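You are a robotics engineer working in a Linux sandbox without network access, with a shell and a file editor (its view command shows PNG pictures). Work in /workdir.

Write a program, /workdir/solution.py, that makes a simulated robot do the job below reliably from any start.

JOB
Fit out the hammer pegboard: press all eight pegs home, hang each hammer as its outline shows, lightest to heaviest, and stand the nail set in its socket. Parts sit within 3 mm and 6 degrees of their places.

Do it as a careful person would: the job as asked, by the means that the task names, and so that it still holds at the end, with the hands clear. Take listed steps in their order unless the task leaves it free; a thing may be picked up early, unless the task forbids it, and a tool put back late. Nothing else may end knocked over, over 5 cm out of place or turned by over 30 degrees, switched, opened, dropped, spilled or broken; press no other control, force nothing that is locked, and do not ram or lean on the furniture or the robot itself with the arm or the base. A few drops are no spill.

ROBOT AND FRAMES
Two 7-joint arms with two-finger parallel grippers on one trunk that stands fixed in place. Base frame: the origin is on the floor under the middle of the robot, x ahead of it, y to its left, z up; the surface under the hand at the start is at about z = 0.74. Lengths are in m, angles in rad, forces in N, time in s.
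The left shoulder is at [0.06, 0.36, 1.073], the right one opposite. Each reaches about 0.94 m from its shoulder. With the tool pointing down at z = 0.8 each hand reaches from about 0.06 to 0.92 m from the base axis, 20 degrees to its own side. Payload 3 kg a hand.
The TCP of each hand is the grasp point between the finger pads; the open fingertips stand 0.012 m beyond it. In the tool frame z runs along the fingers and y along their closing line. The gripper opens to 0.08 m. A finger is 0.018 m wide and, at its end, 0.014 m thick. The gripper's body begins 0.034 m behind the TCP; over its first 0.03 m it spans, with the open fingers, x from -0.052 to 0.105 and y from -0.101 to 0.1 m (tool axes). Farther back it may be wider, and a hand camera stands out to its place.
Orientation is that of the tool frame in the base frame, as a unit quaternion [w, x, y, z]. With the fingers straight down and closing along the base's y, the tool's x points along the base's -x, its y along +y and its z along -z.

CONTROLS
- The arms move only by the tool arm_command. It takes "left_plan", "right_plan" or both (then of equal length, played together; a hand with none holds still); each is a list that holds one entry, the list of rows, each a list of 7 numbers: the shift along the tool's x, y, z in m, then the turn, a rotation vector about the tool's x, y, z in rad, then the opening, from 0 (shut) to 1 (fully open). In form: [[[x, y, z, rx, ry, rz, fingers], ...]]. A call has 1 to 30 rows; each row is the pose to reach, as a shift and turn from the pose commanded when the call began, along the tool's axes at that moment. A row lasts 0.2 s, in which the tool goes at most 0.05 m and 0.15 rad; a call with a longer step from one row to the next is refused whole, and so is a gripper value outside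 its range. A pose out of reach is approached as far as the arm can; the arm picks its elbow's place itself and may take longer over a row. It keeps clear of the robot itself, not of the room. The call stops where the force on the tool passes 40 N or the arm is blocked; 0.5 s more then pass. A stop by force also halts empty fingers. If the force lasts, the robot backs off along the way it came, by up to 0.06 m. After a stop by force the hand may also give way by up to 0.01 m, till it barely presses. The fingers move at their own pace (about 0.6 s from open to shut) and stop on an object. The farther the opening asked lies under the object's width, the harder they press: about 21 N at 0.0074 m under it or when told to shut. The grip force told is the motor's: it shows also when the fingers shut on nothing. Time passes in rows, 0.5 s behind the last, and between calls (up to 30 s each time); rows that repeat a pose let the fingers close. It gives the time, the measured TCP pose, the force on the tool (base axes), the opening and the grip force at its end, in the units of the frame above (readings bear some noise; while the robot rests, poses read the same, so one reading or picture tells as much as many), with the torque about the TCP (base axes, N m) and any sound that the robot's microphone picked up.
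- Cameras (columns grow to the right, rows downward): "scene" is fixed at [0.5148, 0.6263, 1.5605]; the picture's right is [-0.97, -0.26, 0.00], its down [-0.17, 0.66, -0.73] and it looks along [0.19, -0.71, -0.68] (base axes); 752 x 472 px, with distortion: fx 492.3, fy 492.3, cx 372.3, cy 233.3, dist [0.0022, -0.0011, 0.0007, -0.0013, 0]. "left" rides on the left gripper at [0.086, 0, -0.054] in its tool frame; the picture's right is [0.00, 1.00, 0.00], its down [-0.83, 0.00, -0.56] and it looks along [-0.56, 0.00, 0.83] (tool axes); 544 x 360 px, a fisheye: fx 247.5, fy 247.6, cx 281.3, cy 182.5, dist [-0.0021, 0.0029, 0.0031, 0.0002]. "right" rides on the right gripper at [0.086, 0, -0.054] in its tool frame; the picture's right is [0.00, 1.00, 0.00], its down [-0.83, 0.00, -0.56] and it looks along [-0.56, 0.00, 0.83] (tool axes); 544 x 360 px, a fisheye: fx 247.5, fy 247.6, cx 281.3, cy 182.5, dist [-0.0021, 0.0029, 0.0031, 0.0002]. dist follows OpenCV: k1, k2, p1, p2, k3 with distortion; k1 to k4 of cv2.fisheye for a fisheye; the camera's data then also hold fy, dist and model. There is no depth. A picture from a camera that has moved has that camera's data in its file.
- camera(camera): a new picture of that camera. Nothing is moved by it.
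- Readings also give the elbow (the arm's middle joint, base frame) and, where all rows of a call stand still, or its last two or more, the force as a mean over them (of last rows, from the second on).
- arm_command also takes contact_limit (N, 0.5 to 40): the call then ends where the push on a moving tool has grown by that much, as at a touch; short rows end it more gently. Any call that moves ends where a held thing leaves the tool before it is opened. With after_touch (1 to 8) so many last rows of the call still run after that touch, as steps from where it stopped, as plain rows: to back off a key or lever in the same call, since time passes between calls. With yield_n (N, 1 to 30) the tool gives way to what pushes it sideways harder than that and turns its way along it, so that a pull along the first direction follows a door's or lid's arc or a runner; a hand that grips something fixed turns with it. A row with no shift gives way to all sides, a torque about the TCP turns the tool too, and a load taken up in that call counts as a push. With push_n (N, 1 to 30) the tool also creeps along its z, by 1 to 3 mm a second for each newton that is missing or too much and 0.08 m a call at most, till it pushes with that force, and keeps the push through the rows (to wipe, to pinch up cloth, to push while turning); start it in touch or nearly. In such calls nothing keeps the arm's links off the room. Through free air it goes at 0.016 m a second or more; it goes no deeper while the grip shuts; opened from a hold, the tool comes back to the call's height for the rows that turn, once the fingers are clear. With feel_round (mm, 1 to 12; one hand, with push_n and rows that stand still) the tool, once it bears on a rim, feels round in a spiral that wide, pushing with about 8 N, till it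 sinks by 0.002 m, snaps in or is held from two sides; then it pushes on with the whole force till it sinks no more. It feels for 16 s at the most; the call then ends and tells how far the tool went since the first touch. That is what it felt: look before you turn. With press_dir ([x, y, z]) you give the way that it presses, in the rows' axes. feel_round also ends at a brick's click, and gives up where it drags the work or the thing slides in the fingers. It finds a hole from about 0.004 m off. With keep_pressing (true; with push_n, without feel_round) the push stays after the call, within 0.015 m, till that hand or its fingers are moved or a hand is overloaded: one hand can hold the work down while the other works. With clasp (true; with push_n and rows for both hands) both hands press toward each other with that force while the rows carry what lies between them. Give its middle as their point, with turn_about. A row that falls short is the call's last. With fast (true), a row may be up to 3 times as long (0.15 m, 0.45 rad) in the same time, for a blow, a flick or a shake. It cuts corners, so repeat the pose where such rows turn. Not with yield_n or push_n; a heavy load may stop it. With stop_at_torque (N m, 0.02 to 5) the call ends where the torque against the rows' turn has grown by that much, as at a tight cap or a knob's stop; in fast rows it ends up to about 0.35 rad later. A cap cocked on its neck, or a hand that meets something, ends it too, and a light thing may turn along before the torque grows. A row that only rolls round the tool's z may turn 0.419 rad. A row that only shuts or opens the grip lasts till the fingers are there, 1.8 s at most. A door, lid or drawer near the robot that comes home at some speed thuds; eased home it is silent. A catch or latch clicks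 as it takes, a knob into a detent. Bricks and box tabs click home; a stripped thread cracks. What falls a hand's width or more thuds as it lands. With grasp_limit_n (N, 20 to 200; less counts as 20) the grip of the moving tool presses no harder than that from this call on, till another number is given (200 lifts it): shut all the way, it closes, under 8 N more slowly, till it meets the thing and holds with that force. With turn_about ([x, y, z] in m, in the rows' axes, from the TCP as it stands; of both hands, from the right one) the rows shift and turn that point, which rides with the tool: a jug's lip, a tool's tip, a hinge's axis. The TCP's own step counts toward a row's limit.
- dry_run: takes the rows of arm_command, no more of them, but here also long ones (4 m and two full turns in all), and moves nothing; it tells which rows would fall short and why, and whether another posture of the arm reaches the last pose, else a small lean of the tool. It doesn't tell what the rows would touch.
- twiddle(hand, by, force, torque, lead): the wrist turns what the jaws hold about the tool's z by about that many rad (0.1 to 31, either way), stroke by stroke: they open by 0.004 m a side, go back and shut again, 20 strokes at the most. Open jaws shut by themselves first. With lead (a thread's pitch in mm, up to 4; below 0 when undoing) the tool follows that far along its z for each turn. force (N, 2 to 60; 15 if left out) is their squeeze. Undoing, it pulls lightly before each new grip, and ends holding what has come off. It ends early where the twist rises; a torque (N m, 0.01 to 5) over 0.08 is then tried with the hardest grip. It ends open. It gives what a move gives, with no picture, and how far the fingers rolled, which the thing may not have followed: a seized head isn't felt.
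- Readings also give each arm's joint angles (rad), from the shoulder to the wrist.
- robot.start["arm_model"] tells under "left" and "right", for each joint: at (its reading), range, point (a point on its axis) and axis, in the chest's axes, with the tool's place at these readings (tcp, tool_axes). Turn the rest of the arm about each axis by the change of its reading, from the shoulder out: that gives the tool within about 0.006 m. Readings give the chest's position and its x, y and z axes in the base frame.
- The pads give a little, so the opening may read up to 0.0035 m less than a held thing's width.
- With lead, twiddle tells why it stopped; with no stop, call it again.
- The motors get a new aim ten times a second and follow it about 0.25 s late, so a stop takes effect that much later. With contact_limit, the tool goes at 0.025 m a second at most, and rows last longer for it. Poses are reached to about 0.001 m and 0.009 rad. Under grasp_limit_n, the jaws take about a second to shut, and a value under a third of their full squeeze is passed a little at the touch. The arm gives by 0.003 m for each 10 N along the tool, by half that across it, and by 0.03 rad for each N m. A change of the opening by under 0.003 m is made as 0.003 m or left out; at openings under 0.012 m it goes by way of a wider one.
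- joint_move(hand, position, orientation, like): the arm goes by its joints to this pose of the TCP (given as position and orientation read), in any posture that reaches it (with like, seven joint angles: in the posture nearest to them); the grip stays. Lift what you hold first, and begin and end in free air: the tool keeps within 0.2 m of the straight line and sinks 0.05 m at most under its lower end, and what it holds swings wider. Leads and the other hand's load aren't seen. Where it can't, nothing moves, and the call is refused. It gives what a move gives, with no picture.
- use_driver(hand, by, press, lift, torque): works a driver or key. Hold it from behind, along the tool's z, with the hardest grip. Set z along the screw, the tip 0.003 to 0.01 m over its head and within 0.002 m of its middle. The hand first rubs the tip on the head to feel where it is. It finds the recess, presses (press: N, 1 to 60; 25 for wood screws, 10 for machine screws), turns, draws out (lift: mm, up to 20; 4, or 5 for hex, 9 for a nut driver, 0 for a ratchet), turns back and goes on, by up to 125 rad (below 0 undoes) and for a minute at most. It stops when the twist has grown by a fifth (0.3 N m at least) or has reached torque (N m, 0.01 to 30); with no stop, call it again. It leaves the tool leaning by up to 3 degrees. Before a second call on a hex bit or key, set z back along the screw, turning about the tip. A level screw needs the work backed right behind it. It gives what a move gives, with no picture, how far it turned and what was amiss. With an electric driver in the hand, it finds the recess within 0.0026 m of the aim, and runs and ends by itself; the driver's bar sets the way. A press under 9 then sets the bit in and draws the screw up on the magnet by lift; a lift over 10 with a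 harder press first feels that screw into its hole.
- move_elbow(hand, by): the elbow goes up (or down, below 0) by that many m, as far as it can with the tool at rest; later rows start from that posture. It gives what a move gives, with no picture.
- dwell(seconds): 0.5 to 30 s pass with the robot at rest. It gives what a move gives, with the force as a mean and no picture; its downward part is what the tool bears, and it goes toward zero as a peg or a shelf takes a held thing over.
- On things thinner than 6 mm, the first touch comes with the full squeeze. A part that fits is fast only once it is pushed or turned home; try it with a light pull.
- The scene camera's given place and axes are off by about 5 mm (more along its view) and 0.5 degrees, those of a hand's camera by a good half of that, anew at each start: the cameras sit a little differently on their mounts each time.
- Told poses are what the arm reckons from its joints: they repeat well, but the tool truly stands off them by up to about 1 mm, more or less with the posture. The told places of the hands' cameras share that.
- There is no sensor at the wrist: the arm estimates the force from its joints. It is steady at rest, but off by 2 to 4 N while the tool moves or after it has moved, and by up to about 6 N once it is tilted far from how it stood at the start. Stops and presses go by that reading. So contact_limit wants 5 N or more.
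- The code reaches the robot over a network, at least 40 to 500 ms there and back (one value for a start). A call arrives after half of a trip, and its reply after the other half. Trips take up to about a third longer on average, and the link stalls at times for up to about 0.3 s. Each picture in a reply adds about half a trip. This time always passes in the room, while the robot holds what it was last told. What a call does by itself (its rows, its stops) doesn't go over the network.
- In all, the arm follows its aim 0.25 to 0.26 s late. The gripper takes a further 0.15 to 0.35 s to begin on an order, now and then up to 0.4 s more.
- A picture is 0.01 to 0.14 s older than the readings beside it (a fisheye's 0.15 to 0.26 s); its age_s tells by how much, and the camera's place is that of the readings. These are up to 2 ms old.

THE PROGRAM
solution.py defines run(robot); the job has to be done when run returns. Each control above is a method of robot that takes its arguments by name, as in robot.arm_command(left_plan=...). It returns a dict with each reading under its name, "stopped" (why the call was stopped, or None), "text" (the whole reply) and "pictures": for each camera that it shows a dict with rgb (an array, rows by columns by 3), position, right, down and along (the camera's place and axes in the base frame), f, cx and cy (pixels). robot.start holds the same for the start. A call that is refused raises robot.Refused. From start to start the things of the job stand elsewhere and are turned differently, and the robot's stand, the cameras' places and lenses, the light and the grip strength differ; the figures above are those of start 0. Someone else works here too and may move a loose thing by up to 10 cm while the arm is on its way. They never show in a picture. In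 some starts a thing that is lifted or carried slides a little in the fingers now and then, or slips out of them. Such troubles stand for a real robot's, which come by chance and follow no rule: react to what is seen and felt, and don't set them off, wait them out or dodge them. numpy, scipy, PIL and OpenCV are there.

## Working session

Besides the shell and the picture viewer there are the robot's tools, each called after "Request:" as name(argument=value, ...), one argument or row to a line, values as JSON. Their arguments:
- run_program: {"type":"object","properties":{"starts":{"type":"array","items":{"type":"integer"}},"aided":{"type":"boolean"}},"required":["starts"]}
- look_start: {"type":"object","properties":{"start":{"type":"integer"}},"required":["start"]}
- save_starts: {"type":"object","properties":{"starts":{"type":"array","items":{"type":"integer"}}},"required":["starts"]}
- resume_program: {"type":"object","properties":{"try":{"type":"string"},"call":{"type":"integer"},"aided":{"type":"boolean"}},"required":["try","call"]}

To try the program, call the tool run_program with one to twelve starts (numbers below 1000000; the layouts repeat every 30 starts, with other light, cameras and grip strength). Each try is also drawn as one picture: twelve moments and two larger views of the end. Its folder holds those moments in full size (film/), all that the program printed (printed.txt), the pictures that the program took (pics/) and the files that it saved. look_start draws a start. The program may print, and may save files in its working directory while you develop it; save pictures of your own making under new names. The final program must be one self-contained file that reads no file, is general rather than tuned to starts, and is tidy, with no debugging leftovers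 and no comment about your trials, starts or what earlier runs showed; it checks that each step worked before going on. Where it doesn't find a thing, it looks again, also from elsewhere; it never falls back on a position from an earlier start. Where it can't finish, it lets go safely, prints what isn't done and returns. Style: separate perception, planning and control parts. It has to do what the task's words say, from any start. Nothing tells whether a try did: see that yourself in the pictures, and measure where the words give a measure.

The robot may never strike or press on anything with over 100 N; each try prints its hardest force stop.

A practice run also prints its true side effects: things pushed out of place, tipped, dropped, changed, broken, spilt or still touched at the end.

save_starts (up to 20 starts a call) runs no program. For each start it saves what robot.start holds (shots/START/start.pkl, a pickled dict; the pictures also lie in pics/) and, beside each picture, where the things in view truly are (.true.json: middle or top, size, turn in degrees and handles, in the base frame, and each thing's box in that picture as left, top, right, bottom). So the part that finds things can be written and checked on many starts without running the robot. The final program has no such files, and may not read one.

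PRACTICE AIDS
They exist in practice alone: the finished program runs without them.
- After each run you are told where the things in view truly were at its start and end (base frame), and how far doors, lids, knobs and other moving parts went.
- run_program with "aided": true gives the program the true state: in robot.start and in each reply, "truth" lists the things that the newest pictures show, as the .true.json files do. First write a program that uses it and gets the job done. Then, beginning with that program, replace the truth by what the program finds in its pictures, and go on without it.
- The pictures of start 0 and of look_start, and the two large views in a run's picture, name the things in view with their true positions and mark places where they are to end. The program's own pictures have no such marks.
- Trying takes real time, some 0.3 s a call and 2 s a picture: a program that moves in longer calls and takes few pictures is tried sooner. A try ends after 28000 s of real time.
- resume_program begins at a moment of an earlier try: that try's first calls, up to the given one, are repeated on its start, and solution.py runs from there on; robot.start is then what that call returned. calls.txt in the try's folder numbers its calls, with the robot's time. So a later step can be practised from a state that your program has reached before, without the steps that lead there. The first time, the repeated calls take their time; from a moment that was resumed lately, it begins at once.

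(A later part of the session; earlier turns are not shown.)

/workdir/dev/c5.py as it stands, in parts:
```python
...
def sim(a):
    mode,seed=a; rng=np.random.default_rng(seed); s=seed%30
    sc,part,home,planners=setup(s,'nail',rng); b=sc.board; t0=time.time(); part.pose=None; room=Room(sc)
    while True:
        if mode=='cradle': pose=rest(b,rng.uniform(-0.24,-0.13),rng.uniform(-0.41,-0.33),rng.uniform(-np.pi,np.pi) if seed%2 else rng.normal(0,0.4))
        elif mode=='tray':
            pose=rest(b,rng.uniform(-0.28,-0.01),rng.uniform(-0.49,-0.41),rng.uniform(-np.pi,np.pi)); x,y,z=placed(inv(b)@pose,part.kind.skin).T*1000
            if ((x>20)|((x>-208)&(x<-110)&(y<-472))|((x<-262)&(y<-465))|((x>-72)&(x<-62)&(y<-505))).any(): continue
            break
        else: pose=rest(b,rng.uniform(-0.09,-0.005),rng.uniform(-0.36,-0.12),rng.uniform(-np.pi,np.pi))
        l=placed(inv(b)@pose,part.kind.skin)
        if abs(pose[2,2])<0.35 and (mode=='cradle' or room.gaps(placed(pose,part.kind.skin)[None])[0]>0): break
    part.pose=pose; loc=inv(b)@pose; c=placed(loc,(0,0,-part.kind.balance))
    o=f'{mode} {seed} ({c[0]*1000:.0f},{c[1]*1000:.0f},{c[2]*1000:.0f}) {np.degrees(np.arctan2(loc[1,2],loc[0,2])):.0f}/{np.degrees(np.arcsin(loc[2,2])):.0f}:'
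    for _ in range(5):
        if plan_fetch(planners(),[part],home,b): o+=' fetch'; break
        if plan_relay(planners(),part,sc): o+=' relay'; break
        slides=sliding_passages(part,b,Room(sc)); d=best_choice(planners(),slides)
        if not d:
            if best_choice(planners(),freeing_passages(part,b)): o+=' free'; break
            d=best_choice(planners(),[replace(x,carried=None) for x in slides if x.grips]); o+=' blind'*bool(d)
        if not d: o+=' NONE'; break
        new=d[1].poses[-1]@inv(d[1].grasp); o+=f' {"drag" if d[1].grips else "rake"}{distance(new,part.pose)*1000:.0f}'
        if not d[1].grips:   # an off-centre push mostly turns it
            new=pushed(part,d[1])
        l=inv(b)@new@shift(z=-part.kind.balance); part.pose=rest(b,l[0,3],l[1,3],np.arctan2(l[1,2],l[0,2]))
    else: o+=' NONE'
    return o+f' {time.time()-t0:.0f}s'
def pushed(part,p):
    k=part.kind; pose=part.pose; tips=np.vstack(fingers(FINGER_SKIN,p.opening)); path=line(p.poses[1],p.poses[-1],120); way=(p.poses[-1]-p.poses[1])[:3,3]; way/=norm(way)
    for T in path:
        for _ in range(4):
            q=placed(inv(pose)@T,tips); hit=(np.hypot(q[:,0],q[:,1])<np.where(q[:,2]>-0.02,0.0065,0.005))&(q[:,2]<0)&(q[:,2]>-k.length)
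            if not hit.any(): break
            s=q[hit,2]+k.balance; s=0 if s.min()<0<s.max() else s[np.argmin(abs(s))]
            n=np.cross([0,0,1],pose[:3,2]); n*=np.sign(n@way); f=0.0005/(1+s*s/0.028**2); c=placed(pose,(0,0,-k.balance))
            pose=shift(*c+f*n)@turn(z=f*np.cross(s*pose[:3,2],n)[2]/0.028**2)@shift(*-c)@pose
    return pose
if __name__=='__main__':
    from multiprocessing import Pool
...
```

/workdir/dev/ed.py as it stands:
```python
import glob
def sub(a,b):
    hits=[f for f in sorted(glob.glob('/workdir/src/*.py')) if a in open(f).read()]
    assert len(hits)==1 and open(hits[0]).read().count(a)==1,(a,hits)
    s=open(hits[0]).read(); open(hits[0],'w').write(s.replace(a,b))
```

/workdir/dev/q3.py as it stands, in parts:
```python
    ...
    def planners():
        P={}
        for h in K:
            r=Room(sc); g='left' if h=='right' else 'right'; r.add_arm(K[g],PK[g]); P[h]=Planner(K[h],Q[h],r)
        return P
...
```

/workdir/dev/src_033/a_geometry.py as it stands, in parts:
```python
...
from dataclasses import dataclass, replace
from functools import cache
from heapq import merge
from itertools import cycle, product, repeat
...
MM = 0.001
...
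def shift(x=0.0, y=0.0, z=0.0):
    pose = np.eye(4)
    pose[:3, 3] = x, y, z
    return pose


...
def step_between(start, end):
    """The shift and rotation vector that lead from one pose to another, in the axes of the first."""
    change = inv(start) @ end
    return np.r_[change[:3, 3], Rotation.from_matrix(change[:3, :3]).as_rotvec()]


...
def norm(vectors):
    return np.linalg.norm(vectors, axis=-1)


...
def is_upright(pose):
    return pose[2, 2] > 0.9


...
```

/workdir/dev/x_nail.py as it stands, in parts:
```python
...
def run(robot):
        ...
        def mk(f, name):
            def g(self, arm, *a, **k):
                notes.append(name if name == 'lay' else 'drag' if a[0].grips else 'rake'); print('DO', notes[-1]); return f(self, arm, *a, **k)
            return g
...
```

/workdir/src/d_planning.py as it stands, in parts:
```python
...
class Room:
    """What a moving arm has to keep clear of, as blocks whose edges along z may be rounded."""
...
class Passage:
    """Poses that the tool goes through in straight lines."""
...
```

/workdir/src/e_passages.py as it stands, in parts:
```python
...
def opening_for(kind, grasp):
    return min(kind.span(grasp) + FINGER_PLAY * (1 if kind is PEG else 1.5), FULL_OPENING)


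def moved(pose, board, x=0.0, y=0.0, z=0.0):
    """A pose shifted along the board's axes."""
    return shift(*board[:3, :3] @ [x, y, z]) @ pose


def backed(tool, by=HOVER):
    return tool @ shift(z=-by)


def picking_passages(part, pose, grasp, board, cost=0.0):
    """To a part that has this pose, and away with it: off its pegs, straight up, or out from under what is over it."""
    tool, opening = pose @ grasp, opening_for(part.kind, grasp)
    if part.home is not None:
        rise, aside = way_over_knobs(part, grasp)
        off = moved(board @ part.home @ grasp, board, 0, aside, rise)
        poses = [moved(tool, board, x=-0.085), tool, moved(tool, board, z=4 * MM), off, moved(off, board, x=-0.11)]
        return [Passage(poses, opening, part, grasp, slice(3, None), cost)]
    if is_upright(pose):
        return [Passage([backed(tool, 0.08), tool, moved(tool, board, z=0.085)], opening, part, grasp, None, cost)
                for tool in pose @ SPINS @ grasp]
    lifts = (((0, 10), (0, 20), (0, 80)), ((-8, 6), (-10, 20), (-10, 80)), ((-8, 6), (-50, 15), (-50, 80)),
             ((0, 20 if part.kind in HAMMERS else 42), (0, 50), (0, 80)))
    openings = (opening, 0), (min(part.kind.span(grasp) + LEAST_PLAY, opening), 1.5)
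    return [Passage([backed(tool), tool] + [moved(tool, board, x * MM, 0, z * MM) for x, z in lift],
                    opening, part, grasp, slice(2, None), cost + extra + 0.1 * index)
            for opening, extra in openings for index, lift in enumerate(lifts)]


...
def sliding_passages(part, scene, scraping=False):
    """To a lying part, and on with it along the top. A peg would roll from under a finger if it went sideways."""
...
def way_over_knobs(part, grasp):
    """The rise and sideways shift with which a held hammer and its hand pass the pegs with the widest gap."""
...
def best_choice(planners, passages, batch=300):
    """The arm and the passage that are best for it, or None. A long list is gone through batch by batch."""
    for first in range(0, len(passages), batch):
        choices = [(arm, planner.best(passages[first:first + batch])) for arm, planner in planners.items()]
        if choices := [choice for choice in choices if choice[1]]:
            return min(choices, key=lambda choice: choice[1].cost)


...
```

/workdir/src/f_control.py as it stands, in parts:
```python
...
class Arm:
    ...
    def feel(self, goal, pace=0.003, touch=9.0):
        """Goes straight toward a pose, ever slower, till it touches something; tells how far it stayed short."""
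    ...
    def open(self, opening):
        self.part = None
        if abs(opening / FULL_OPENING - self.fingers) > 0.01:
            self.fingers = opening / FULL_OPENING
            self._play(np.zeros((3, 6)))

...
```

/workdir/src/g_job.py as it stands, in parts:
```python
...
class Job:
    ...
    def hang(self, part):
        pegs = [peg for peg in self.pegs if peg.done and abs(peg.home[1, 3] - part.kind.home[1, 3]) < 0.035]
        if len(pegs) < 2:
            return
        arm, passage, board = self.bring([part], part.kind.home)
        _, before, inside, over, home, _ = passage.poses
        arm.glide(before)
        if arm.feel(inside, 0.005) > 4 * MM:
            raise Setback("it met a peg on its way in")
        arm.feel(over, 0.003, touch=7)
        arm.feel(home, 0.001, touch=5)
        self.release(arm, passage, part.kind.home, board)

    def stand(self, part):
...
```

```bash
cd /workdir && cat src/c_perception.py
```

```text
# ======================================================================================
# Perception
# ======================================================================================

# From red, green and blue to brightness, red against green, and yellow against blue.
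OPPONENT = np.array([[1 / 3, 1 / 3, 1 / 3], [1.5, -1.5, 0], [0.6, 0.6, -1.2]], np.float32)


def told_camera_pose(picture):
    pose = shift(*picture["position"])
    axes = np.array([picture["right"], picture["down"], picture["along"]]).T
    pose[:3, :3] = Rotation.from_matrix(axes).as_matrix()
    return pose


def sample(image, pixels):
    grid = np.asarray(pixels, np.float32).reshape(-1, pixels.shape[-2], 2)
    values = cv2.remap(image, grid, None, cv2.INTER_LINEAR)
    return values.reshape(pixels.shape[:-1] + image.shape[2:])


class View:
    """A picture with its lens, its pose, and a mask of where nothing known is in the way."""

    def __init__(self, picture, pose):
        self.pose = pose
        self.rgb = np.asarray(picture["rgb"], np.float32)
        self.colour = cv2.GaussianBlur(self.rgb, (0, 0), 0.6) @ OPPONENT.T
        self.focus = np.array([picture["f"], picture.get("fy", picture["f"])])
        self.centre = np.array([picture["cx"], picture["cy"]])
        self.dist = np.r_[picture.get("dist", []), np.zeros(5)]
        self.fisheye = picture.get("model") == "fisheye"
        rows, columns = np.indices(self.rgb.shape[:2])
        self.free = np.zeros(rows.shape, np.uint8)
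        self.fingers = self.free.copy()
        self.free[2:-2, 2:-2] = 1
        if self.fisheye:
            self.free[np.hypot(columns - self.centre[0], rows - self.centre[1]) > 1.06 * self.focus[0]] = 0

    def lens(self, points):
        """Pixels of points given in the camera's axes."""
        flat, depth, k = points[..., :2], points[..., 2:], self.dist
        if self.fisheye:
            radius = norm(flat)[..., None] + 1e-12
            angle = np.minimum(np.arctan2(radius, depth), 1.6)
            a2 = angle ** 2
            bent = flat / radius * angle * (1 + a2 * (k[0] + a2 * (k[1] + a2 * (k[2] + a2 * k[3]))))
        else:
            flat = np.clip(flat / np.maximum(depth, 1e-6), -2, 2)
            r2 = (flat ** 2).sum(-1, keepdims=True)
            skew = np.array([k[3], k[2]])
            bent = flat * (1 + r2 * (k[0] + r2 * (k[1] + r2 * k[4])) + 2 * (flat @ skew)[..., None]) + r2 * skew
        return bent * self.focus + self.centre

    def pixels(self, points):
        return self.lens(placed(inv(self.pose), points))

    def cover(self, shape, pose, margin=0):
        """A mask of the pixels that a shape covers."""
        mask = np.zeros_like(self.free)
        for piece in shape.pieces:
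            hull = cv2.convexHull(np.int32(self.pixels(placed(pose, piece)) * 16))
            cv2.fillConvexPoly(mask, hull, 1, shift=4)
        return cv2.dilate(mask, np.ones((2 * margin + 1,) * 2, np.uint8))

    def screened(self, parts):
        """A mask of what the hand, the thing in it and these parts hide."""
        mask = self.fingers.copy()
        for part in parts:
            mask |= self.cover(part.shape, part.pose, 3)
        return mask

    def range_to(self, shape, pose):
        return norm(placed(pose, shape.points.mean(0)) - self.pose[:3, 3])


def silhouette(view, shape, pose):
    """Points along a shape's outline in a view: in its own frame, as pixels, their outward normals, their paints."""
    to_camera = inv(view.pose) @ pose
    fine = np.zeros(np.multiply(view.free.shape, 2), np.uint8)
    starts, ends, paints = [], [], []
    for piece, paint in zip(shape.pieces, shape.paints):
        pixels = view.lens(placed(to_camera, piece))
        hull = cv2.convexHull(np.float32(pixels), returnPoints=False)[:, 0]
        cv2.fillConvexPoly(fine, np.int32(pixels[hull] * 32), 1, shift=4)
        starts.append(piece[hull])
        ends.append(piece[np.roll(hull, -1)])
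        paints += [paint] * len(hull)
    starts, ends = np.vstack(starts), np.vstack(ends)
    spans = view.lens(placed(to_camera, ends)) - view.lens(placed(to_camera, starts))
    lengths = norm(spans) + 1e-9
    total = np.cumsum(lengths)
    marks = np.arange(1e-3, total[-1], max(2.0, total[-1] / 4000))
    edge = np.searchsorted(total, marks)
    points = ends[edge] + (starts - ends)[edge] * ((total[edge] - marks) / lengths[edge])[:, None]
    pixels = view.lens(placed(to_camera, points))
    normals = spans[edge][:, ::-1] * [1, -1] / lengths[edge, None]
    keep = sample(fine, 2 * (pixels + 1.2 * normals)) == 0
    return points[keep], pixels[keep], normals[keep], np.array(paints)[edge[keep]]


class Trace:
    """The edges that a view shows near the outline of a shape."""

    def __init__(self, view, shape, covered, pose, reach):
        self.view = view
        points, pixels, normals, paints = silhouette(view, shape, pose)
        free = np.uint8(view.free > covered)
        self.outline_size = len(points)
        self.points, self.normals, self.paints = points[:0], normals[:0], paints[:0]
        self.found, self.strength = pixels[:0], np.zeros(0)
        seen = (sample(free, pixels + 2 * normals) & sample(free, pixels - 2 * normals)) > 0
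        if seen.any():
            self.points, self.normals, self.paints = points[seen], normals[seen], paints[seen]
            self._seek(pixels[seen], reach, free)

    def _seek(self, pixels, reach, free):
        """Along each normal, takes the sharp change of colour that has the shape's own paint on its inner side."""
        offsets = np.arange(-reach - 2.5, reach + 2.51, 0.5)
        probes = pixels[:, None] + offsets[:, None] * self.normals[:, None]
        aside = (self.normals[:, ::-1] * [1, -1])[:, None]
        profile = np.mean([sample(self.view.colour, probes + k * aside) for k in (-1, 0, 1)], axis=0)
        level = profile[..., 0].mean(1)[:, None] + 15
        change = norm(profile[:, 4:] - profile[:, :-4]) / level
        own = sample(self.view.colour, pixels - 2.5 * self.normals)
        for paint in set(self.paints):
            own[self.paints == paint] = np.median(own[self.paints == paint], axis=0)
        unlike = norm((profile - own[:, None]) * [0.5, 1, 1]) / level
        inner, outer = unlike[:, :-10], unlike[:, 10:]
        before, middle, after = change[:, 2:-4], change[:, 3:-3], change[:, 4:-2]
        offsets = offsets[5:-5]
        merit = (np.sqrt(middle) * (middle >= before) * (middle >= after) * sample(free, probes[:, 5:-5])
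                 * (outer + 0.05) / (outer + inner + 0.1) * np.exp(-(offsets / reach) ** 2))
        at = np.arange(len(pixels)), merit.argmax(1)
        between = 0.25 * (after - before)[at] / np.maximum((2 * middle - before - after)[at], 1e-6)
        self.found = pixels + (offsets[at[1]] + np.clip(between, -0.25, 0.25))[:, None] * self.normals
        self.strength = np.clip(middle[at] / 0.12, 0, 1) ** 2 * (merit[at] > 0)

    def misfit(self, pose):
        return ((self.view.pixels(placed(pose, self.points)) - self.found) * self.normals).sum(1)


SEEN, SURE, CLEAR = 0.5, 0.72, 0.86    # the support with which a fit is believed, is trusted, and leaves no doubt


@dataclass
class Fit:
    pose: np.ndarray
    support: float    # share of the visible outline that lies on an edge
    visible: float    # share of the outline that could be seen
    weakest: float = 0.0    # the support of the edges that face the way with the least of it


UNSEEN = Fit(None, 0.0, 0.0)


def fit_shape(sights, guess, slack, reach, pivot=np.eye(4)):
    """Moves a rigid thing onto its edges; a sight is a view, a shape of the thing, and a mask of what hides that.

    slack tells how far the guess may be off, as a shift and turn in the frame pivot (given in the thing's own).
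    """
    slack = np.array(slack, float)
    loose = np.flatnonzero(slack)
    amounts = np.zeros(len(loose))

    def pose_at(values):
        six = np.zeros(6)
        six[loose] = values * slack[loose]
        return guess @ pivot @ step(six) @ inv(pivot)

    def misfits(values):
        return np.concatenate([trace.misfit(pose_at(values)) for trace in traces])

    for span in np.round(np.r_[np.geomspace(reach, 2.5, 2 + int(reach) // 3), 2.5] * 2) / 2:
        traces = [Trace(*sight, pose_at(amounts), span) for sight in sights]
        if sum(len(trace.points) for trace in traces) < 12:
            return Fit(guess, 0.0, 0.0)
        strength = np.concatenate([trace.strength for trace in traces])
        errors = misfits(amounts)
        slopes = np.array([misfits(amounts + 0.01 * unit) - errors for unit in np.eye(len(loose))]).T / 0.01
        change = np.zeros(len(loose))
        for tolerance in np.geomspace(span, 0.28 * span, 6):
            weights = strength / (1 + ((errors + slopes @ change) / tolerance) ** 2) ** 2 / tolerance ** 2
            weighted = slopes.T * weights
            change = -np.linalg.solve(weighted @ slopes + np.eye(len(loose)), weighted @ errors + amounts)
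        amounts += change
    on_edge, ways = strength * (np.abs(misfits(amounts)) < 1.2), np.linspace(0, np.pi, 12, endpoint=False)
    facing = np.abs(np.vstack([trace.normals for trace in traces]) @ [np.cos(ways), np.sin(ways)]) + 1e-9
    return Fit(pose_at(amounts), on_edge.mean(), len(strength) / sum(trace.outline_size for trace in traces),
               (on_edge @ facing / facing.sum(0)).min())


def hand_view(picture, tool, mount, opening):
    """A hand camera's view; its mask leaves out the palm, and its fingers are noted apart."""
    view = View(picture, tool @ mount)
    view.free &= 1 - view.cover(PALM_EDGE, tool, 3)
    view.fingers = view.cover(Shape(*[("hand", rings) for rings in fingers(FINGER, opening)]), tool, 2)
    return view


def calibrate_mount(picture, told_mount):
    """Where a hand's camera sits on its tool, from the pads of the open hand if they show."""
    fit = fit_shape([(View(picture, np.eye(4)), PADS, 0)], inv(told_mount), [3 * MM] * 3 + [0.004] * 3, 20, told_mount)
    return inv(fit.pose) if fit.support > 0.6 else told_mount


def search_board(views):
    """A rough pose of the board: where the red of the pictures best fills its painted handles."""
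    on = np.array([placed(kind.home, (0, 0, -depth)) * [0, 1, 1] for kind in HAMMERS
                   for depth in np.linspace(0.01, kind.length - 0.01, 7)])
    heads, handles = on[::7], np.delete(on, np.s_[::7], axis=0)
    points = np.vstack([on, handles + [0, 0.03, 0], handles - [0, 0.03, 0], heads + [0, 0, 0.025]])
    weights = np.where(np.arange(len(points)) < len(on), 1.0, -len(on) / (len(points) - len(on)))
    reds = [cv2.GaussianBlur(np.clip(2.5 * np.log((view.rgb[..., 0] + 5) / (view.rgb[..., 1] + 5)) - 0.8, 0, 1)
                             * (view.free > view.fingers), (0, 0), 1.5) for view in views]

    def best(xs, ys, yaws):
        poses = np.array([shift(x, y, TABLE_HEIGHT) @ turn(z=yaw) for x in xs for y in ys for yaw in yaws])
        spots = placed(poses, points)
        return poses[np.argmax(sum(sample(red, view.pixels(spots)) @ weights for view, red in zip(views, reds)))]

    rough = best(np.arange(0.7, 1.1, 0.012), np.arange(-0.4, 0.4, 0.01), [-0.15, 0, 0.15])
    near = np.linspace(-0.02, 0.02, 9)
    return best(rough[0, 3] + near, rough[1, 3] + near, np.linspace(-0.2, 0.2, 11))


def fit_board(views, scene, slack, reach):
    """Fits the board's face together with the pegs that are seated in it."""
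    pegs = [part for part in scene.standing() if part.kind is PEG and part.done]
    others = scene.standing(pegs)
    sights = [(view, BOARD, view.screened(pegs + others)) for view in views]
    if pegs:
        row = Shape(*[(paint, placed(peg.home, rings)) for peg in pegs for paint, rings in SEATED_PEG.sections])
        sights += [(view, row, view.screened(others)) for view in views]
    return fit_shape(sights, scene.board, [slack] * 3 + [0.004, 0.004, slack * 2], reach, shift(*OUTLINES_MIDDLE))


TINT_AXES = np.array([[1 / 3, 1 / 3, 1 / 3], [1, -1, 0], [0.5, 0.5, -1]], np.float32)
TINT_SCALE = np.array([0.35, 0.08, 0.15], np.float32)


def tints(view, board):
    """The view's colours measured against the table's own, or None if it shows too little of the table."""
    logs = np.log(cv2.GaussianBlur(view.rgb, (0, 0), 0.8) + 5) @ TINT_AXES.T
    pixels = view.pixels(placed(board, np.mgrid[-0.34:-0.02:0.01, -0.45:0.38:0.01, 0:1].reshape(3, -1).T))[None]
    seen = sample(np.uint8(view.free > view.fingers), pixels)[0] > 0
    return logs - np.median(sample(logs, pixels)[0][seen], axis=0) if seen.sum() > 200 else None


def likeness(tint, paint):
    wanted = np.float32(TINTS[paint]) / TINT_SCALE
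    return np.clip(1.15 - 1.3 * norm(tint / TINT_SCALE - wanted) / norm(wanted), 0, 1).astype(np.float32)


def search_lying(view, board, kind, top, covered):
    """Rough poses of a part that lies on this top: where its paints show and their surround doesn't."""
    tint, height = tints(view, board), TOPS[top]
    if tint is None:
        return []
    cell, corner = 3 * MM, np.array([-0.42, -0.64])
    grid = np.mgrid[0:148, 0:350].transpose(1, 2, 0) * cell + corner
    pixels = view.pixels(placed(board, np.dstack([grid, np.full(grid.shape[:2], height + kind.rest_height)])))
    free = sample(np.uint8(view.free > covered), pixels)
    maps = {paint: sample(likeness(tint, paint), pixels) * free for paint in set(kind.shape.paints)}

    probes = []
    for paint, rings in kind.shape.sections:
        middles = np.vstack([np.linspace(a, b, 1 + int(norm(b - a) / 0.012), endpoint=False)
                             for a, b in zip(rings.mean(1), rings.mean(1)[1:])])
        if abs(middles[:, 1]).max() > 0.01:
            middles = middles[abs(middles[:, 1]) < 0.03]
        probes.append((paint, middles, 1.0 if paint == kind.badge else 0.4))
    badge = np.vstack([middles for paint, middles, _ in probes if paint == kind.badge])
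    anchor = badge.mean(0)
    ends = np.array([badge[0] + [0, 0, 0.01], badge[-1] - [0, 0, 0.02]]).repeat(len(badge) // 3 + 1, axis=0)
    aside = [0, kind.width / 2 + 0.011, 0]
    probes = [probe for probe in probes if probe[0] != kind.badge] + [
        (kind.badge, badge, 1.0), (kind.badge, np.vstack([badge + aside, badge - aside, ends]), -1.0)]

    edges = FURNITURE[top][0, :, :2]
    over = ((grid > edges.min(0) - kind.length / 3) & (grid < edges.max(0) + kind.length / 3)).all(2)
    cells = np.argwhere((maps[kind.badge] > 0.35) & over)
    cells = cells[np.argsort(-maps[kind.badge][tuple(cells.T)])][::1 + len(cells) // 700]
    if not len(cells):
        return []
    headings = np.array([turn(z=angle) @ LYING @ shift(*-anchor) for angle in np.radians(np.arange(0, 360, 3))])
    scores = sum(weight * sample(maps[paint], (cells[:, None, None] + placed(headings, points)[..., :2] / cell)
                                 .reshape(len(cells), -1, 2)[..., ::-1]).reshape(len(cells), len(headings), -1).mean(2)
                 for paint, points, weight in probes)
    poses = []
    while len(poses) < 3 and scores.max() > 0.3:
        at, heading = np.unravel_index(scores.argmax(), scores.shape)
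        poses.append(board @ shift(*(cells[at] * cell + corner), height + kind.rest_height) @ headings[heading])
        scores[np.ix_(norm(cells - cells[at]) * cell < kind.length / 3,
                      headings[:, :3, 2] @ headings[heading, :3, 2] > 0)] = 0
    return poses


def best_fit(sights, guesses, slack, reach, pivot=np.eye(4), enough=SURE):
    """The fit from the first guess that has enough support, else the best; a later one has to do clearly better."""
    best = Fit(guesses[0], 0.0, 0.0)
    for guess in guesses:
        fit = fit_shape(sights, guess, slack, reach, pivot)
        if fit.visible > 0.15 and fit.support > best.support + 0.04:
            best = fit
        if best.support > enough:
            break
    return best


def sights_of(views, scene, part, pose):
    """A part in the views, hidden by the hand and by the parts that are nearer."""
    return [(view, part.shape, view.screened([
        other for other in scene.standing([part])
        if view.range_to(other.shape, other.pose) < view.range_to(part.shape, pose)])) for view in views]


NUDGES = np.array([shift(0, across * MM, along * MM) @ turn(x=angle) for along in range(-36, 37, 3)
                   for across in range(-16, 17, 2) for angle in np.radians(np.arange(-9, 9.1, 1.5))])


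def nudged(view, shape, covered, rough):
    """The pose near a rough one of a lying part at which the most of its outline runs along edges."""
    points, _, normals, _ = silhouette(view, shape, rough)
    every = slice(None, None, 1 + len(points) // 70)
    middle = shift(z=shape.points[:, 2].min() / 2)
    poses = rough @ middle @ NUDGES @ inv(middle)
    pixels, width = view.pixels(placed(poses, points[every])), max(1.5, 0.5 / view.range_to(shape, rough))
    blurred, free = cv2.GaussianBlur(view.colour, (0, 0), width / 2), np.uint8(view.free > covered)
    inner, outer = (sample(blurred, pixels + side * width * normals[every]) for side in (-1, 1))
    change = norm(outer - inner) / ((outer + inner)[..., 0] / 2 + 15)
    return poses[np.argmax(((np.sqrt(np.minimum(change, 0.5)) - 0.3) * sample(free, pixels)).sum(1))]


NEAR = 0.3    # the range within which a view tells how a part lies


def fit_resting(views, scene, part, guess, may_be_propped=True):
    """Fits a part that stands or lies on a top: flat on it, unless it was propped up before or clearly is now."""
    sights, middle = sights_of(views, scene, part, guess), shift(z=-part.kind.length / 2)
    span = min(view.range_to(part.shape, guess) for view in views)
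    reach = np.clip(2.2 / span, 4, 12)
    if is_upright(guess):
        leaning = guess[2, 2] < 0.998
        return fit_shape(sights, guess, np.r_[0.005, 0.005, leaning * np.array([0.004, 0.1, 0.1, 0])], reach, middle)
    level = laid_down(scene.board, part.kind, guess)
    flat = fit_shape(sights, level, [0, 0.01, 0.01, 0.06, 0, 0], reach, middle)
    needed = max(flat.support + 0.1 * (distance(guess @ middle, level @ middle) < 6 * MM), SURE)
    if needed > 1 or flat.visible < 0.5 or span > NEAR or not may_be_propped:
        return flat
    propped = fit_propped(sights, scene.board, part.kind, guess, flat.pose, reach)
    return flat if propped.support < needed else propped


def fit_propped(sights, board, kind, guess, flat, reach):
    """Fits a part that leans on something. Any roll about its long axis is left out, since the hand takes it level."""
    middle, camera = shift(z=-kind.length / 2), sights[0][0].pose

    def lowest(pose):
        return placed(inv(board) @ pose, kind.skin)[:, 2].min()

    def grounded(pose):
        """Moved along the line of sight till one end is on the table, which tells its distance better than a view."""
        ray = (pose @ middle - camera)[:3, 3]
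        return shift(*-lowest(pose) * ray / ray[2]) @ pose

    tilted = [grounded(flat @ middle @ turn(y=tilt) @ inv(middle)) for tilt in (0.2, -0.2)]
    fit = best_fit(sights, [guess, flat, *tilted], [0.01, 0.01, 0.01, 0.06, 0.2, 0.3], reach, middle, CLEAR)
    if lowest(fit.pose) < -8 * MM:
        return UNSEEN
    pose = grounded(fit.pose) if lowest(fit.pose) < 6 * MM else fit.pose
    return replace(fit, pose=pose @ turn(z=np.arctan(pose[2, 1] / pose[2, 0])))


def search_resting(views, scene, part):
    """The best fit of a part that may be anywhere on the bench."""
    others, guesses = scene.standing([part]), []
    for view, top in product(views, ["table", "rack", "cradle" if part.kind is NAIL_SET else "rack's tie"]):
        covered = view.screened(other for other in others if other.kind is part.kind or other.home is not None)
        for rough in search_lying(view, scene.board, part.kind, top, covered):
            guesses += [rough, nudged(*sights_of([view], scene, part, rough)[0], rough)]
    if part.kind is PEG:    # it looks much the same from either end, and it may have dropped back into the rack
        guesses += [guess @ shift(z=-PEG.length) @ turn(x=np.pi) for guess in guesses]
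        guesses += [place @ lean for place in scene.free_rack_places() for lean in LEANS_IN_RACK]
    fits = [fit_resting(views, scene, part, guess, may_be_propped=False) for guess in guesses]
    best = max([fit for fit in fits if fit.visible > 0.4], key=lambda fit: fit.support + fit.weakest, default=UNSEEN)
    if best.support:
        best = fit_resting(views, scene, part, best.pose)
    if part.kind is PEG and not (best.weakest > 0.68 and views[0].range_to(PEG.shape, best.pose) < 0.42):
        return UNSEEN    # shadows and rails have the long edges of a peg, but not its ends
    return best


def fit_held(view, tool, kind, grasp):
    """Fits a part between the pads, where it can have slid and pivoted."""
    slips = sorted(product((0, 5, -5, 10, -10, 17, -17, 25, -25), (0, 0.12, -0.12, 0.3, -0.3, 0.5, -0.5)),
                   key=lambda slip: abs(slip[0]) + 40 * abs(slip[1]))
    guesses = [tool @ turn(y=pivot) @ inv(grasp) @ shift(z=slide * MM) for slide, pivot in slips]
    covered = 0 if abs(grasp[2, 2]) > 0.9 else view.fingers
    slack = [0.0015 if kind is PEG else 0.004, 0.0005, 0.004, 0.012, 0.12, 0.15 * (kind in HAMMERS)]
    return best_fit([(view, kind.shape, covered)], guesses, slack, 10, shift(*grasp[:3, 3]), CLEAR)


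def fit_placed(view, scene, part, pose):
    """Fits a part that should be at home with this pose; a hammer may turn out to hang back to front."""
    if part.kind is PEG:
        guesses = [pose @ shift(z=out * MM) for out in (0, 4, 8)] + list(pose @ LEANS_IN_HOLE)
        slack = [0.0005, 0.0005, 0.004, 0.01, 0.01, 0]
    elif part.kind is NAIL_SET:
        guesses, slack = [pose @ shift(z=out * MM) for out in (0, 6)], [0.001, 0.001, 0.004, 0.02, 0.02, 0.05]
    else:
        guesses, slack = [pose @ shift(x=-out * MM) for out in (0, 8, 18)], [0.004, 0.004, 0.004, 0.05, 0.02, 0.2]
    sights = sights_of([view], scene, part, pose)
    fit = best_fit(sights, guesses, slack, 8)
    turned = best_fit(sights, guesses @ turn(z=np.pi), slack, 8) if part.kind in HAMMERS else UNSEEN
    return turned if turned.support > max(fit.support + 0.07, SURE) else fit


def misplacement(kind, home, pose):
    """How far a part is off its home, where 1 is what the job allows. A hammer has some play along its pegs."""
    spots = np.outer([0, -kind.length / 2], [0, 0, 1])
    shifts = (placed(inv(home) @ pose, spots) - spots) * [0.4 if kind in HAMMERS else 1, 1, 1]
    turns = step_between(home, pose)[3:] * [1, 1, 0.7 * (kind in HAMMERS)]
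    return max(norm(shifts).max() / (3 * MM), norm(turns) / np.radians(6))
```

```bash
cd /workdir && cat > /tmp/e2.py <<'EOF'
exec(open('/workdir/dev/ed.py').read())
sub('from functools import cache\n','')
sub('''        arm.feel(over, 0.003, touch=7)
        arm.feel(home, 0.001, touch=5)
''','''        arm.feel(over, 0.003, touch=7)
        if (arm.force - arm.free_force)[2] < 4:    # the pegs don't bear it yet
            arm.feel(home, 0.001, touch=5)
''')
sub('''    tool, opening = pose @ grasp, opening_for(part.kind, grasp)
    if part.home is not None:
        rise, aside = way_over_knobs(part, grasp)
        off = moved(board @ part.home @ grasp, board, 0, aside, rise)
        poses = [moved(tool, board, x=-0.085), tool, moved(tool, board, z=4 * MM), off, moved(off, board, x=-0.11)]
        return [Passage(poses, opening, part, grasp, slice(3, None), cost)]
''','''    tool, opening = pose @ grasp, opening_for(part.kind, grasp)
    if part.home is not None:
        at_home, (rise, aside) = board @ part.home @ grasp, way_over_knobs(part, grasp)
        off, square = moved(at_home, board, 0, aside, rise), shift(*(tool - at_home)[:3, 3]) @ at_home
        return [Passage([moved(tool, board, x=-0.085), tool, moved(tool, board, z=4 * MM), off, moved(off, board, -0.11)],
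                        opening, part, grasp, slice(3, None), cost + extra)
                for extra, tool in enumerate([tool, square]) if norm(step_between(tool, pose @ grasp)[3:]) < 0.3]
''')
EOF
python3 /tmp/e2.py && awk 'length>120{print FILENAME": "FNR": "length}' src/*.py
sed -i 's/sliding_passages(part,b,Room(sc))/sliding_passages(part,sc)/' dev/z2.py dev/c6.py
python3 - <<'EOF'
s=open('/workdir/dev/c5.py').read()
s=s.replace("slides=sliding_passages(part,b,Room(sc)); d=best_choice(planners(),slides)","d=best_choice(planners(),sliding_passages(part,sc))")
s=s.replace("d=best_choice(planners(),[replace(x,carried=None) for x in slides if x.grips])","d=best_choice(planners(),sliding_passages(part,sc,True))")
s=s.replace("""        if not d[1].grips:   # an off-centre push mostly turns it
            new=pushed(part,d[1])
""","")
s=s[:s.index('def pushed')]+s[s.index("if __name__"):]
s=s.replace('"rake"','"pin"')
open('/workdir/dev/c5.py','w').write(s)
EOF
sed -i "s/else 'rake'/else 'pin_'/" dev/z2.py dev/x_nail.py; head -20 dev/q3.py
```

```text
src/e_passages.py: 77: 122
exec(open('/workdir/dev/T.py').read())
def true_scene(s):
    T=truth(s); b=T['board']; parts=[Part(PEG,b@p) for p in RACK_PLACES]
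    for key,k in KINDS.items():
        t=[T[n][0] for n in T if key in n][0]; parts.append(Part(k,laid_down(b,k,true_pose(k,t))))
    return Scene(b,parts)
def sim(s):
    S=start(s); K={h:Kinematics(S['arm_model'][h],S['chest position']) for h in('left','right')}
    Q={h:np.array(S[h+'_joint angles']) for h in K}
    PK={h:K[h].solve((shift(0.35,0.5*(1 if h=='left' else -1),1.2)@turn(y=np.pi))[None],Q[h][None],30,0.6)[0][0] for h in K}
    sc=true_scene(s); o=f'{s}:'; t0=time.time(); Q=dict(PK)
    def planners():
        P={}
        for h in K:
            r=Room(sc); g='left' if h=='right' else 'right'; r.add_arm(K[g],PK[g]); P[h]=Planner(K[h],Q[h],r)
        return P
    def go(h,p,load=None):
        g='left' if h=='right' else 'right'
        bad=''
        if norm(Q[g]-PK[g])>0.01:
```

```bash
cd /workdir && cat > /tmp/e3.py <<'EOF'
exec(open('/workdir/dev/ed.py').read())
s=open('/workdir/src/e_passages.py').read()
a=s.index('def picking_passages'); b=s.index('    if is_upright(pose):\n        return [Passage([backed(tool, 0.08)')
s=s[:a]+'''def unhanging_passages(part, grasp, board):
    """To a hanging hammer, with the hand square to it or else to the board, and off its pegs with it."""
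    tools, at_home = [part.pose @ grasp], board @ part.home @ grasp
    if norm(step_between(tools[0], at_home)[3:]) < 0.3:
        tools.append(shift(*(tools[0] - at_home)[:3, 3]) @ at_home)
    rise, aside = way_over_knobs(part, grasp)
    off = [moved(at_home, board, x, aside, rise) for x in (0, -0.11)]
    return [Passage([moved(tool, board, x=-0.085), tool, moved(tool, board, z=4 * MM), *off],
                    opening_for(part.kind, grasp), part, grasp, slice(3, None), cost)
            for cost, tool in enumerate(tools)]


def picking_passages(part, pose, grasp, board, cost=0.0):
    """To a part that has this pose, and away with it: off its pegs, straight up, or out from under what is over it."""
    if part.home is not None:
        return unhanging_passages(part, grasp, board)
    tool, opening = pose @ grasp, opening_for(part.kind, grasp)
'''+s[b:]
open('/workdir/src/e_passages.py','w').write(s)
EOF
python3 /tmp/e3.py && awk 'length>120{print FILENAME": "FNR": "length}' src/*.py; export OMP_NUM_THREADS=1; dev/mk.sh; time python3 dev/c6.py 034_start5:550 034_start6:390 034_start7:450 032_start15:531 031_start24:436 032_start17:592; time python3 dev/c5.py tray 60
```

```text
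2044 solution.py
034_start5 550 top [ -58. -445.    5.] tip [   3. -529.    5.]
   fetch None relay None slide right cost 1.2 o0 grasp [-22.   1.  -8.] stroke [-47.  65.   0.] grips False 7s 2s
034_start6 390 top [ -41. -432.    5.] tip [  12. -521.    5.]
   fetch None relay None slide right cost 6.2 o0 grasp [-22.   1.  -8.] stroke [-41.  68.   0.] grips False 8s 2s
034_start7 450 top [ -68. -445.    5.] tip [-170. -463.    5.]
   fetch None relay None slide right cost 0.8 o80 grasp [-18.  46. -33.] stroke [-9. 49.  0.] grips False 10s 5s
032_start15 531 top [-132. -473.    5.] tip [-234. -453.    5.]
   fetch None relay None slide right cost 1.6 o0 grasp [-20.   5. -74.] stroke [10. 49.  0.] grips False 9s 2s
031_start24 436 top [-12. -82.   5.] tip [-33.  19.   5.]
   fetch None relay None slide None 5s 2s
032_start17 592 top [  23. -395.    5.] tip [  11. -499.    5.]
   fetch None relay None slide None 7s 1s
Counter({'fetch': 17, 'relay': 16, 'pin fetch': 15, 'pin relay': 4, 'drag fetch': 3, 'pin drag fetch': 1, 'blind pin fetch': 1, 'pin pin relay': 1, 'pin pin fetch': 1, 'NONE': 1})
55 (-24,-485,5) -3/1:
ok 0.9833333333333333 max time 31
real	1m1.193s
user	1m0.074s
sys	0m0.985s

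real	5m29.424s
user	10m38.187s
sys	0m1.875s
```

```bash
cd /workdir && export OMP_NUM_THREADS=1; head -5 dev/T.py; sed -i 's/d=None if f or r else best_choice(P,sliding_passages(part,sc))/d=None if f or r else best_choice(P,sliding_passages(part,sc)) or best_choice(P,sliding_passages(part,sc,True))/' dev/c6.py; python3 dev/c6.py 031_start24:436 032_start17:592; (python3 dev/c5.py cradle 60; python3 dev/c5.py board 60; python3 dev/z2.py peg 40; for k in yellow green black white; do python3 dev/z2.py $k 16; done) > /tmp/off.txt 2>&1 &
cd /workdir; cat src/[a-z]_*.py dev/hook.py dev/x_nail.py > solution.py; python3 -m py_compile solution.py
```

```text
import sys,pickle,json,glob,time
for f in sorted(glob.glob('/workdir/src/[a-z]_*.py')): exec(compile(open(f).read(),f,'exec'))
np.set_printoptions(precision=4,suppress=True,linewidth=200)
def start(s): return pickle.load(open(f'/workdir/shots/{s}/start.pkl','rb'))
def save(n,im): cv2.imwrite(f'/workdir/view/{n}.png',np.clip(im,0,255).astype(np.uint8)[:,:,::-1])
031_start24 436 top [-12. -82.   5.] tip [-33.  19.   5.]
   fetch None relay None slide None 6s 3s
032_start17 592 top [  23. -395.    5.] tip [  11. -499.    5.]
   fetch None relay None slide None 6s 2s
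```

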